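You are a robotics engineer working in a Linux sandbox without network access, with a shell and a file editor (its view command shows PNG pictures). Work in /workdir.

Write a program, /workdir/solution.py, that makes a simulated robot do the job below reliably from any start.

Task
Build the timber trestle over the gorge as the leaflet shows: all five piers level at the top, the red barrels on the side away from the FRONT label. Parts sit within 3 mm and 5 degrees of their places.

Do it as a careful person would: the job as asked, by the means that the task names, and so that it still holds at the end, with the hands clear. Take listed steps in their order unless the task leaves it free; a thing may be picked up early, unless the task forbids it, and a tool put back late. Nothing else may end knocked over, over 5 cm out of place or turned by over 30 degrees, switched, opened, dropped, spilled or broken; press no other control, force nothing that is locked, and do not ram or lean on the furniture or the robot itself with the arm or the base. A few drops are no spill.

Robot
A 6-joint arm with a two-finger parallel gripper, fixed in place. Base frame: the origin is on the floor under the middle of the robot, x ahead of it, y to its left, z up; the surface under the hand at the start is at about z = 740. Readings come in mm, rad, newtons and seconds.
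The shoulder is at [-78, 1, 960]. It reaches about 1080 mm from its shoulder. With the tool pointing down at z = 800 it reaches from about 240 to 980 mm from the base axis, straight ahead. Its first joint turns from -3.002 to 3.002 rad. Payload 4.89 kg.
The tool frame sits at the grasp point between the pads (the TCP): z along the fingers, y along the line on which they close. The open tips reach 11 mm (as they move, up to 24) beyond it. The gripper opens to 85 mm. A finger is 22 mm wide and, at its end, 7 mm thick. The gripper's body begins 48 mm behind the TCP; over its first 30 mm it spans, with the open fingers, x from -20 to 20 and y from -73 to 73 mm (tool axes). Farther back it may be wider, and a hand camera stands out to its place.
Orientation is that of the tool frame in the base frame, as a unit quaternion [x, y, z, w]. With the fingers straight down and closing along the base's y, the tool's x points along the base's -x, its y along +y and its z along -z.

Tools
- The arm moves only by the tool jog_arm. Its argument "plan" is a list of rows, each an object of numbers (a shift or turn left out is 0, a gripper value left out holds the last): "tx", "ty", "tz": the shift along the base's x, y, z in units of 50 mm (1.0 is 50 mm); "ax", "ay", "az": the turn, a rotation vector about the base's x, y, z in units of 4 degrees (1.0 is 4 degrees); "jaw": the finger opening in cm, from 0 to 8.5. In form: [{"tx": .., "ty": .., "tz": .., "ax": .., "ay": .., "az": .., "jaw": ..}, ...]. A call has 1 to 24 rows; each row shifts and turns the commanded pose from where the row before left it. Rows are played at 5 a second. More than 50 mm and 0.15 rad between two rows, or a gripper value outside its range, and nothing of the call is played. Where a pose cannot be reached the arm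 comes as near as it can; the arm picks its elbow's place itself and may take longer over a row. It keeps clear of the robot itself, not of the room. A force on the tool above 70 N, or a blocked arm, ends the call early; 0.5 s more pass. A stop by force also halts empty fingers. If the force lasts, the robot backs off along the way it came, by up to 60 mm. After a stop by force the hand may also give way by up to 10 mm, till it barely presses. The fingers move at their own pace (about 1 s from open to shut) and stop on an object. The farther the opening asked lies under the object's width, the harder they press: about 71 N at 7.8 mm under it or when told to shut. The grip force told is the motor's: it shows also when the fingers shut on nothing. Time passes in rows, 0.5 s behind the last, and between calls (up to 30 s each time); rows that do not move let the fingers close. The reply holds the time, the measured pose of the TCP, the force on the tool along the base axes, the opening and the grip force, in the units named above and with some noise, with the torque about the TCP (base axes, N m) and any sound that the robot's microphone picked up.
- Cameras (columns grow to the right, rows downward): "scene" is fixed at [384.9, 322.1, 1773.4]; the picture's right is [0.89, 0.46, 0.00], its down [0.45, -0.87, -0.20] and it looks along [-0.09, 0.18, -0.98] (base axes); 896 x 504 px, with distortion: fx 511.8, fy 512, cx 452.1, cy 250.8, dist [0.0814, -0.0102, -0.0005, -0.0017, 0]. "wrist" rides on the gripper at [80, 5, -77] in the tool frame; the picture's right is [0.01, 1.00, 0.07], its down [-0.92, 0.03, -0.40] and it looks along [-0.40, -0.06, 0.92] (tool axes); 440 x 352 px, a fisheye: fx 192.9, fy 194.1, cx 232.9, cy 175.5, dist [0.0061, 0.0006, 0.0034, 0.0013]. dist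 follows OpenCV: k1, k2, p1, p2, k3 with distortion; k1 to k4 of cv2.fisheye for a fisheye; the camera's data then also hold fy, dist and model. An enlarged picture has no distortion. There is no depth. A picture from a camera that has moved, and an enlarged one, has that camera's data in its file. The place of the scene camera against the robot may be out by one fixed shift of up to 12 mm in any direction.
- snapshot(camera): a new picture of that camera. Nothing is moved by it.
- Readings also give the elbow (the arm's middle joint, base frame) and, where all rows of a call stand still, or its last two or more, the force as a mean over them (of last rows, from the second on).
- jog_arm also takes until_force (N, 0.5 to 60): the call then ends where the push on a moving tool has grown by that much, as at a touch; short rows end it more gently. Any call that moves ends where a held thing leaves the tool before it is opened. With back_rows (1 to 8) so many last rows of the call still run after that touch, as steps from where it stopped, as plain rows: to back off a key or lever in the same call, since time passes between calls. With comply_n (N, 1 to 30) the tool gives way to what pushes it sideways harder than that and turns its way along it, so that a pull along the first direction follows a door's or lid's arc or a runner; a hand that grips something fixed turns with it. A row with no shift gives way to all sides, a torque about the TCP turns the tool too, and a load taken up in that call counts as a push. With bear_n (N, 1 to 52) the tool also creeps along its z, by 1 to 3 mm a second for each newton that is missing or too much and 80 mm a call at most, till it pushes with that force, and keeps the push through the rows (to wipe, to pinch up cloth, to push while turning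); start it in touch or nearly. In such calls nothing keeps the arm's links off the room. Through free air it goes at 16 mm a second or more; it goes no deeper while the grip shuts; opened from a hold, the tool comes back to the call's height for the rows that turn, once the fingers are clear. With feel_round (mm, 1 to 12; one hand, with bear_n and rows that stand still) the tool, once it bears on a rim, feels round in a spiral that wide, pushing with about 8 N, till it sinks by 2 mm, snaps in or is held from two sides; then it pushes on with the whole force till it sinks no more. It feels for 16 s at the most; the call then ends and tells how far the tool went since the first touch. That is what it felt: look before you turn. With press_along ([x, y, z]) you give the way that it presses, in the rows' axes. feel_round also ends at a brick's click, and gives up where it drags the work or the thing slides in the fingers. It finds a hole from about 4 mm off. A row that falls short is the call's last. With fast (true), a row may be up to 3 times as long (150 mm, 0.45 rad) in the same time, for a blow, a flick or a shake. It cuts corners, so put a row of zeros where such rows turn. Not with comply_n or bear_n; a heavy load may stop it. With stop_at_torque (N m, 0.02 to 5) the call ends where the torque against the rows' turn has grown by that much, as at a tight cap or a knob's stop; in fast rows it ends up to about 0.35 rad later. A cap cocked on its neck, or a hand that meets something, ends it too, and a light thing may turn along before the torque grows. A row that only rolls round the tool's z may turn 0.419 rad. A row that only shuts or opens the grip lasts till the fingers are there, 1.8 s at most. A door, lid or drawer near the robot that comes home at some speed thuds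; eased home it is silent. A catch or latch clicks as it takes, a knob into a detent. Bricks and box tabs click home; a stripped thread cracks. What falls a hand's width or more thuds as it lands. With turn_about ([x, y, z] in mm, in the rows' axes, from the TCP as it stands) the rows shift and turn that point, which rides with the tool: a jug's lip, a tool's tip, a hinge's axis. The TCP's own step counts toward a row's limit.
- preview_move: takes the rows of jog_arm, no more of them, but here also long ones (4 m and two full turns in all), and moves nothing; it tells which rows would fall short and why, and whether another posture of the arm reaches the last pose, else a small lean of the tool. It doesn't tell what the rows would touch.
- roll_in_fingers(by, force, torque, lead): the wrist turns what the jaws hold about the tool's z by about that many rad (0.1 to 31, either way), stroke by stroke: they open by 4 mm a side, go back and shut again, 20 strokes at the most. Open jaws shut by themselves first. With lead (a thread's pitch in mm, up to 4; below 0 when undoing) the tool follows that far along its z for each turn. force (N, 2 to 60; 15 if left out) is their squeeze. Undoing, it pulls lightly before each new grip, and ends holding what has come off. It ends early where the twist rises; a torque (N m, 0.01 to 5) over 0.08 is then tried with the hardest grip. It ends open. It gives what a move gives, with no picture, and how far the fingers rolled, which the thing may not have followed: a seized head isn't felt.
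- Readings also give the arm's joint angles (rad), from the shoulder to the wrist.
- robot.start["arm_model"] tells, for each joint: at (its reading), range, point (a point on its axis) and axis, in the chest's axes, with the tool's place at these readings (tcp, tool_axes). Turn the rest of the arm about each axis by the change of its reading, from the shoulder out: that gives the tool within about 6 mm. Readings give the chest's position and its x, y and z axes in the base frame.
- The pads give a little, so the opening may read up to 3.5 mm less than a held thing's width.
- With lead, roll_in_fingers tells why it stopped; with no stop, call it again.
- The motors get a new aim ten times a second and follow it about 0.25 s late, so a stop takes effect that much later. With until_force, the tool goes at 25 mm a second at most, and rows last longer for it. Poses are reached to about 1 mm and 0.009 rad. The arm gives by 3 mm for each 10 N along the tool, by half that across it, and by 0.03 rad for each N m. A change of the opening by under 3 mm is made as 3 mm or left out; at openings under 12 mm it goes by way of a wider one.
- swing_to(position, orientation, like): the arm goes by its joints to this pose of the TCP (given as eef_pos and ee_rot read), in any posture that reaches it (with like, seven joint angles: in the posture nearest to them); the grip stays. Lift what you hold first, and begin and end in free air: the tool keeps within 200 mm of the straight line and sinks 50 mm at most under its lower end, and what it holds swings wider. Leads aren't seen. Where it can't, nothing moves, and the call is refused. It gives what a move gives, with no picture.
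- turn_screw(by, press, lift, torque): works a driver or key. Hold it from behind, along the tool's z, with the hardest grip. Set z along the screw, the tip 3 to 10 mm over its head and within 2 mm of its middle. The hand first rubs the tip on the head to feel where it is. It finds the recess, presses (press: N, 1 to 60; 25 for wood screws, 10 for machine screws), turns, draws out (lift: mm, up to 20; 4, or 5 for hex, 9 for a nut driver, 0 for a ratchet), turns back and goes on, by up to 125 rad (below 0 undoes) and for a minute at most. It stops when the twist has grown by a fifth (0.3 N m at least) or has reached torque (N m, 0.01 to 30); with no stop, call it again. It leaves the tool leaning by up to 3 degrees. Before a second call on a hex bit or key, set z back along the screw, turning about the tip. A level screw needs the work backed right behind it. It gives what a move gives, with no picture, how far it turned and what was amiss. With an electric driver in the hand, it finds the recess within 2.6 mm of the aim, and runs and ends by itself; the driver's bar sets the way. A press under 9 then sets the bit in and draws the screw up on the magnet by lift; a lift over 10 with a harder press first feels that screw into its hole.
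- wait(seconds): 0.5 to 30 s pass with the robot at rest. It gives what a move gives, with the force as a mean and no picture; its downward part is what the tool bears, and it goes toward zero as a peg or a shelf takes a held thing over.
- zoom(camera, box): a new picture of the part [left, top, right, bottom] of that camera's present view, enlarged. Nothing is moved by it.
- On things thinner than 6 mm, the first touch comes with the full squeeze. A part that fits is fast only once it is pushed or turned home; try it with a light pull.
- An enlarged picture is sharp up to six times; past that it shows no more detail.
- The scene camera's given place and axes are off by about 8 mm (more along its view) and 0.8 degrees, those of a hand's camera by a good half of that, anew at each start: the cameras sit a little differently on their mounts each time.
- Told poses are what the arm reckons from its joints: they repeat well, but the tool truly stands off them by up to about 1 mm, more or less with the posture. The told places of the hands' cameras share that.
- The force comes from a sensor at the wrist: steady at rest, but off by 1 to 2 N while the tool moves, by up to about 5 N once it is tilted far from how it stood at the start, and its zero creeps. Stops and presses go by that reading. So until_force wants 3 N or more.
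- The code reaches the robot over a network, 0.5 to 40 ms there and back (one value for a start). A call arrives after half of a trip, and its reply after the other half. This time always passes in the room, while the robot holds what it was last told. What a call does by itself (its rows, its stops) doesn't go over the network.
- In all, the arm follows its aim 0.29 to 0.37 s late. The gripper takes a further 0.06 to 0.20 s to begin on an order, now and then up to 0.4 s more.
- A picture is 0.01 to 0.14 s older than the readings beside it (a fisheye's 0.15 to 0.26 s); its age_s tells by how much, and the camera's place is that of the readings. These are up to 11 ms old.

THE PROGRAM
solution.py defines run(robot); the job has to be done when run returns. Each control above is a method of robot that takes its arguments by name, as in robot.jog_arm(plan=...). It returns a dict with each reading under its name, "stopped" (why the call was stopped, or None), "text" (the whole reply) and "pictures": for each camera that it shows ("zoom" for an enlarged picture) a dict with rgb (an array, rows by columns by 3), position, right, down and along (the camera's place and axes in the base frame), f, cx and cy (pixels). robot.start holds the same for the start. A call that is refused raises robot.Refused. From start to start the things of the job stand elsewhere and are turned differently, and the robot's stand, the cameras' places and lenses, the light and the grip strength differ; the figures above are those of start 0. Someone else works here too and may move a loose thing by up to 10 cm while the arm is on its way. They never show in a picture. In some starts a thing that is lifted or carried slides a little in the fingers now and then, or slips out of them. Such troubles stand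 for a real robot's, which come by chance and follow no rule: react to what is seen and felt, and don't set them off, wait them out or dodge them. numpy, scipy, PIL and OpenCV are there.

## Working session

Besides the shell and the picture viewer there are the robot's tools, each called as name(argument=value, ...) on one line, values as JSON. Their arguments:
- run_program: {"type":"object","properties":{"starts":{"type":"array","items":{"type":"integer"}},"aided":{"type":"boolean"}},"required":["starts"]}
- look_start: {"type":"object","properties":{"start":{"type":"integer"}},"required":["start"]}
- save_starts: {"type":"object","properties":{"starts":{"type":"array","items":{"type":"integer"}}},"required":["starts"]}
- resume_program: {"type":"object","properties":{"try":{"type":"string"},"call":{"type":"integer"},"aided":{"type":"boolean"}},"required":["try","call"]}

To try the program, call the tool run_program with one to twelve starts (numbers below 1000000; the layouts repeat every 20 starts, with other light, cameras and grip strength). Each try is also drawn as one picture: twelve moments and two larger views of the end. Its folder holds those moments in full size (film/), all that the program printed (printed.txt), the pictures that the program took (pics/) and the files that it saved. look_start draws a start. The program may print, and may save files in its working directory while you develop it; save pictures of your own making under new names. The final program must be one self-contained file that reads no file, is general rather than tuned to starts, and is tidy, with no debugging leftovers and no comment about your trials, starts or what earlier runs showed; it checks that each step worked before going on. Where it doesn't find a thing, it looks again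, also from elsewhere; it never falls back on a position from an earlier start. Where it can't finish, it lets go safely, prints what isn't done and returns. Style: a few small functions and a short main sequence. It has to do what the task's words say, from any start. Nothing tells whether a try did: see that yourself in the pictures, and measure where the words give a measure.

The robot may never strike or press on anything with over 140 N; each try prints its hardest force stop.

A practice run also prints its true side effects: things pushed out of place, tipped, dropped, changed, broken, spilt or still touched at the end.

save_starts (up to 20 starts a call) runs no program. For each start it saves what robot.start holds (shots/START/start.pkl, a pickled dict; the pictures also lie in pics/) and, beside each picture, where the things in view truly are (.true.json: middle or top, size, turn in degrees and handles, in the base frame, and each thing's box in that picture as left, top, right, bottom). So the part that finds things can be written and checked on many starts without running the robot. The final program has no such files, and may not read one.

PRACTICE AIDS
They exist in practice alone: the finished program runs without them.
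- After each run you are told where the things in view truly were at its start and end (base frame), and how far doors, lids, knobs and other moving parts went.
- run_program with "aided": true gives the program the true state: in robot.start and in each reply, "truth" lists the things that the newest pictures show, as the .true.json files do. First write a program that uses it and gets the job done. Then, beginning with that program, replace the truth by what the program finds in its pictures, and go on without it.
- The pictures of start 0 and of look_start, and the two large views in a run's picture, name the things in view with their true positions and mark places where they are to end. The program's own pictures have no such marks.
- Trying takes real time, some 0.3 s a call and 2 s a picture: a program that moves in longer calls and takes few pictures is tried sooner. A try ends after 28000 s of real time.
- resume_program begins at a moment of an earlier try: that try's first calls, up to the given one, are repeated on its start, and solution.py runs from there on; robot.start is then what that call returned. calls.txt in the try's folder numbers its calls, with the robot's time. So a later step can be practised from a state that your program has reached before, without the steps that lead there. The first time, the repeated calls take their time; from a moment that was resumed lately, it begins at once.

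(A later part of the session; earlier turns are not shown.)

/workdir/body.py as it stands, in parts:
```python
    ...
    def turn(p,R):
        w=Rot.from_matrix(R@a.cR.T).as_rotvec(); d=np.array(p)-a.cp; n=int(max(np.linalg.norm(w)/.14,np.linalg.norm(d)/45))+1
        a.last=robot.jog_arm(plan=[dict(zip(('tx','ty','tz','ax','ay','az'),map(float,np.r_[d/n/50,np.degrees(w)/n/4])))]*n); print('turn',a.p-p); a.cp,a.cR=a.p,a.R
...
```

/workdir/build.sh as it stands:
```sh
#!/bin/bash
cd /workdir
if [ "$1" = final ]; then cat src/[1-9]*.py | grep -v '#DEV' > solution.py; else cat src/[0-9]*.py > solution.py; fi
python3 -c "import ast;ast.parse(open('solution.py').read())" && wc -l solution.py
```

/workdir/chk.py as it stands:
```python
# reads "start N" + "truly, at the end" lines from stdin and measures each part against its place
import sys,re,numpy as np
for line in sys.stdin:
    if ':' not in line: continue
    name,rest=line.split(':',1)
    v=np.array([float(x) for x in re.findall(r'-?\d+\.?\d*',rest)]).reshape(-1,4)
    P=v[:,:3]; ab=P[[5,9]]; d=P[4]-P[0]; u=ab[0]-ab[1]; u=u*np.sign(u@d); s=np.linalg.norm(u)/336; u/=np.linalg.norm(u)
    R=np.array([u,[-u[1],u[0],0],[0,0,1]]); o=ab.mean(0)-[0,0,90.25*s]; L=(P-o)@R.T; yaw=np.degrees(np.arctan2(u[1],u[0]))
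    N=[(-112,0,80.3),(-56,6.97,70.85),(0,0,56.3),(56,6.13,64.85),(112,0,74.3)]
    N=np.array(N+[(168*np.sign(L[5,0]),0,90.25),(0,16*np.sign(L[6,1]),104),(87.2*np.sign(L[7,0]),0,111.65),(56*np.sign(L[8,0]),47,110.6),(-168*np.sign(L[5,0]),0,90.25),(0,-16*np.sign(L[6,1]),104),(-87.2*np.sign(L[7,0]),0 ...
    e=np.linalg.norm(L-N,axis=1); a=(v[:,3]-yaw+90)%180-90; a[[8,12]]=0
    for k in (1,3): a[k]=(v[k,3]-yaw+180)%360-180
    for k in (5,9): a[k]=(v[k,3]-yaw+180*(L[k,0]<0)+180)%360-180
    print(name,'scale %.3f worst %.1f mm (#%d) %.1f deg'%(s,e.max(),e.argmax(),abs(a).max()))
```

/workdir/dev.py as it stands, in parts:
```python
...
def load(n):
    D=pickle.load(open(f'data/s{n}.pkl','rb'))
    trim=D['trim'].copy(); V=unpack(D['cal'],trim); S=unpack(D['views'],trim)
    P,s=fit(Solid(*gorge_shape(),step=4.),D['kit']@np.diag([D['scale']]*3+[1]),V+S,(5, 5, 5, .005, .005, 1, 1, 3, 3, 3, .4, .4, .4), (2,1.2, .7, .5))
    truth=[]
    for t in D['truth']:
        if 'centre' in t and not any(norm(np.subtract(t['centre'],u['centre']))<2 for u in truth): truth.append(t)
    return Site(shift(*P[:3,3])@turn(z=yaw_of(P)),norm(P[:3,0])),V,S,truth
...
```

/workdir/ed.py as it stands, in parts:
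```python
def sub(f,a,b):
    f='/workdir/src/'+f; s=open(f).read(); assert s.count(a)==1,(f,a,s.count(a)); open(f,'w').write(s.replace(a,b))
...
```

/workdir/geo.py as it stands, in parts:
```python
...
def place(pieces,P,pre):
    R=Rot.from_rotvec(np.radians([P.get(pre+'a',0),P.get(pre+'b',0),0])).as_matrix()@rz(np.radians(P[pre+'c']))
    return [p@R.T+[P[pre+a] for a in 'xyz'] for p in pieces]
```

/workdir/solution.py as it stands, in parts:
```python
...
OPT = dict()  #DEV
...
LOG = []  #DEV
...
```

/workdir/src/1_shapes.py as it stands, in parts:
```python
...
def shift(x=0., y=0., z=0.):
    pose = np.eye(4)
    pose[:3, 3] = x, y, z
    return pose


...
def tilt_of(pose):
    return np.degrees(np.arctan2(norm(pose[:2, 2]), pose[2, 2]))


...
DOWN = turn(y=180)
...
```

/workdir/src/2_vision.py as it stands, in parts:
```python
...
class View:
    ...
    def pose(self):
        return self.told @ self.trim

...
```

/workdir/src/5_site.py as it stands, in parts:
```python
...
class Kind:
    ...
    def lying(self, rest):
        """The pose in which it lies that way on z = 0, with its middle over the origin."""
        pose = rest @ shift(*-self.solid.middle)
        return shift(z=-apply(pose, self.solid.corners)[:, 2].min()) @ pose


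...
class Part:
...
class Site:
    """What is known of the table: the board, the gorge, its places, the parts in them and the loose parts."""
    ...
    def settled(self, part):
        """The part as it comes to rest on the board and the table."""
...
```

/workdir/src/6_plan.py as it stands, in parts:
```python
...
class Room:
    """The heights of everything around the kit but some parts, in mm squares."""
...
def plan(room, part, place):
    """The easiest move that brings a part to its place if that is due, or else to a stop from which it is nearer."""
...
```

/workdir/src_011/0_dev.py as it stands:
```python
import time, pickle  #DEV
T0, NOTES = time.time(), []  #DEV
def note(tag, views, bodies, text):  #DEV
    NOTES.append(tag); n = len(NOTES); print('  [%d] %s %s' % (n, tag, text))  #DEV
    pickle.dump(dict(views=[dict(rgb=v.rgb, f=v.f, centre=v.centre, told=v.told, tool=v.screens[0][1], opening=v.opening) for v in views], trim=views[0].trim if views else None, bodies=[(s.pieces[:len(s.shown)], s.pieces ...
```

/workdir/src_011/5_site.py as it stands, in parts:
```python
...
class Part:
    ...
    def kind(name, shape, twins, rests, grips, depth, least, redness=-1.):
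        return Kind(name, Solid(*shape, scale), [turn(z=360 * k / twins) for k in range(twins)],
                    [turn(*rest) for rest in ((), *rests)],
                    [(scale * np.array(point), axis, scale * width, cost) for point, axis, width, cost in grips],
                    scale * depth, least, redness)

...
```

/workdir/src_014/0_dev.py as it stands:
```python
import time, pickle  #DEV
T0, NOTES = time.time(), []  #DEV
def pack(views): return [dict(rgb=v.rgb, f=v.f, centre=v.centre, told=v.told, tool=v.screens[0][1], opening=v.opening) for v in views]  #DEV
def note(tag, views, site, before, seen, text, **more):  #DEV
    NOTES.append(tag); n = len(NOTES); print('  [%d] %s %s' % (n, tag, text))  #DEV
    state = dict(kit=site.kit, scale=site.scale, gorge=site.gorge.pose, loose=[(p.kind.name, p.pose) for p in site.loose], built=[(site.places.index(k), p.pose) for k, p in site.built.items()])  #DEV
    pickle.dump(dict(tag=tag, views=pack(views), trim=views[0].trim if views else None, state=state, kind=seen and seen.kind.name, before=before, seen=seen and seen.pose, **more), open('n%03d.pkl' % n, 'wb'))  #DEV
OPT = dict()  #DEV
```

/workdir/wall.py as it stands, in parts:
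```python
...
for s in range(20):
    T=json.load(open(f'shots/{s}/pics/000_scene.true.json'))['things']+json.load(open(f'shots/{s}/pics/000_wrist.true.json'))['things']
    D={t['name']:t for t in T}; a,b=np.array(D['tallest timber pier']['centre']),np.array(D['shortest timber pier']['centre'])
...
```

resume_program(try="056_start177", call=573)

```text
start 177: the program ran to its end; ended at 1091 s after 346 calls; force stops 0; side effects: none; picture: runs/063_start177/film.png
truly, at the start (base frame, mm): shortest timber pier middle [727.0, 634.0, 769.0], turned 170.0 degrees; medium timber pier middle [134.0, 744.0, 784.0], turned -10.0 degrees; tallest timber pier middle [191.0, 727.0, 793.0], turned 170.0 degrees; tall timber pier middle [669.0, 650.0, 790.0], turned -10.0 degrees; short timber pier middle [74.0, 748.0, 775.0], turned 170.0 degrees; stone abutment middle [40.0, 576.0, 771.0], turned -82.0 degrees; long stringer middle [416.0, 595.0, 753.0], turned 165.0 degrees; track deck middle [127.0, 634.0, 754.0], turned 166.0 degrees; red water barrel middle [90.0, 584.0, 757.0], turned 86.0 degrees; stone abutment middle [642.0, 384.0, 751.0], turned -103.0 degrees; long stringer middle [376.0, 487.0, 753.0], turned 162.0 degrees; track deck middle [693.0, 527.0, 754.0], turned 171.0 degrees; red water barrel middle [707.0, 463.0, 757.0], turned 50.0 degrees
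truly, at the end (base frame, mm): shortest timber pier middle [321.0, 705.0, 827.0], turned 170.0 degrees; medium timber pier middle [377.0, 702.0, 817.0], turned -10.0 degrees; tallest timber pier middle [430.0, 686.0, 803.0], turned 170.0 degrees; tall timber pier middle [485.0, 682.0, 812.0], turned -10.0 degrees; short timber pier middle [539.0, 667.0, 821.0], turned 170.0 degrees; stone abutment middle [266.0, 715.0, 837.0], turned 170.0 degrees; track deck middle [515.0, 672.0, 858.0], turned -10.0 degrees; red water barrel middle [90.0, 584.0, 757.0], turned 86.0 degrees; stone abutment middle [594.0, 657.0, 837.0], turned -10.0 degrees; track deck middle [346.0, 701.0, 858.0], turned 170.0 degrees; red water barrel middle [707.0, 463.0, 757.0], turned 50.0 degrees
                                                                                                                                                                                                                                                                                                                                                                                                                                                                                                                                                                                                                                                                                                                                                                                                                                                                                                                                                                                                                                                                                                                                                                                                                                                                                                                                                                                                                                                                                                                                                                                                                                                                               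                                                                                                                                                                                                                                                                                                                                                                                                                                                                                                                                                                                                                                                                                                                                      BUILT 11 ['deck: the hand cannot get at it @41', 'deck: stopped in row 5: the held thing left the too @131', 'deck: stopped in row 7: the held thing left the too @220'] t 390
```

```bash
cd /workdir && grep -v "survey\|close\|mimics" runs/063_start177/printed.txt | tr -s ' ' | cut -c1-170 | head -70
```

```text
missing [] []
Next: the deck
 call 31 t 17
 [2] inspect n4 score 0.67 moved [1.4 0.9]
 drag 15 [ 54.3 -74.3 38.7] [-1.2, 0.3, 1.3] stopped in row 15: the force on the tool changed by as much as was asked; the commanded pose now lies on the row's line, as f
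 drag [ 54.7 -122.1 33.2] [-0.5, 3.8, 9.9] ripper_width: 0.0
finger_force: 22.8
joint angles: [0.644, 0.674, 0.0, 1.869, 2.876, 1.283, 0.873]
elbow: [268.2, 165.1, 1292.2]
joints allow a turn about the tool's z of: [2.094, -3.84]
chest position: [-0.1, -0.1, 960.0]
chest axes: [[1.0, 0.0, 0.0001], [0.0, 1.0, 0.0001], [-0.0001, -0.0001, 1.0]]
Trouble: the hand cannot get at it
 settle 2.4 -> 2.4 []
 settle 5.6 -> 5.7 []
 settle 5.8 -> 5.9 []
 settle 6.8 -> 6.7 []
 settle 5.9 -> 6.0 []
 settle 6.8 -> 6.7 []
 settle 6.4 -> 6.4 []
 settle 6.4 -> 6.2 []
 settle 6.0 -> 5.9 []
 settle 5.6 -> 5.6 []
 settle 5.9 -> 5.7 []
 settle 6.2 -> 6.0 []
 settle 5.5 -> 6.0 []
missing [] [('deck', [54.0, -138.0, 7.0], 180, 0.64)]
Next: the deck
 call 107 t 115
 plan: width 56.4 cost 7.0 at [52. 0. 4.] lean 50 -> 60, to place [221. 82.]
 settle 6.0 -> 6.0 []
 settle 4.9 -> 5.0 []
 settle 5.5 -> 5.4 []
 [5] inspect n4 score 0.66 moved [0.9 0.5]
 settle 5.8 -> 5.6 []
 settle 5.2 -> 5.3 []
 settle 3.1 -> 3.2 []
 light: 56.4 of 56.4, force 17
 width 56.4 of 56.4, force 18
 !! at [ 122. -138. 52.] 50.3 0.0 None
Trouble: stopped in row 5: the held thing left the tool; the commanded pose is now the measured one
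missing [] []
Next: the deck
 call 164 t 169
 plan: width 56.4 cost 9.0 at [63. 0. 2.] lean 60 -> 50, to place [221. 82.]
 [7] inspect n4 score 0.62 moved [1.4 0.8]
 light: 56.4 of 56.4, force 17
 width 56.4 of 56.4, force 17
 settle 2.3 -> 2.3 []
 [8] held n2 2s score 0.51 slid [-2.6 0.2 0.4] [-0.1 -0.3 0.5]
 settle 2.1 -> 2.2 []
 settle 2.5 -> 2.5 []
 hover: off [0.3 0. ] down: off [-0.3 -0.3 0.1] [ 0.2 -0.5 -0.2] [-3.5, 0.4, 6.9]
 laid [ -13. -0. -139.] None [-2.8, -2.6, 14.0] 56.1
 [9] inspect n2 score 0.70 moved [11.2 0.3]
 miss [233.6 45.3]
Next: the deck
 call 201 t 234
 plan: width 56.4 cost 0.0 at [0. 0. 3.] lean 0 -> 0, to place [0. 0.]
 [10] inspect n4 score 0.65 moved [0.9 0.1]
 light: 56.4 of 56.4, force 17
 width 56.4 of 56.4, force 18
 !! at [ 118. -135. 53.] 50.3 0.1 None
Trouble: stopped in row 7: the held thing left the tool; the commanded pose is now the measured one
missing [] [('deck', [180.0, -135.0, 7.0], 0, 0.62)]
Next: the deck
 call 273 t 309
 plan: width 56.4 cost 0.0 at [0. 0. 3.] lean 0 -> 0, to place [0. 0.]
 [13] inspect n4 score 0.69 moved [0.9 0.2]
 light: 56.4 of 56.4, force 18
```

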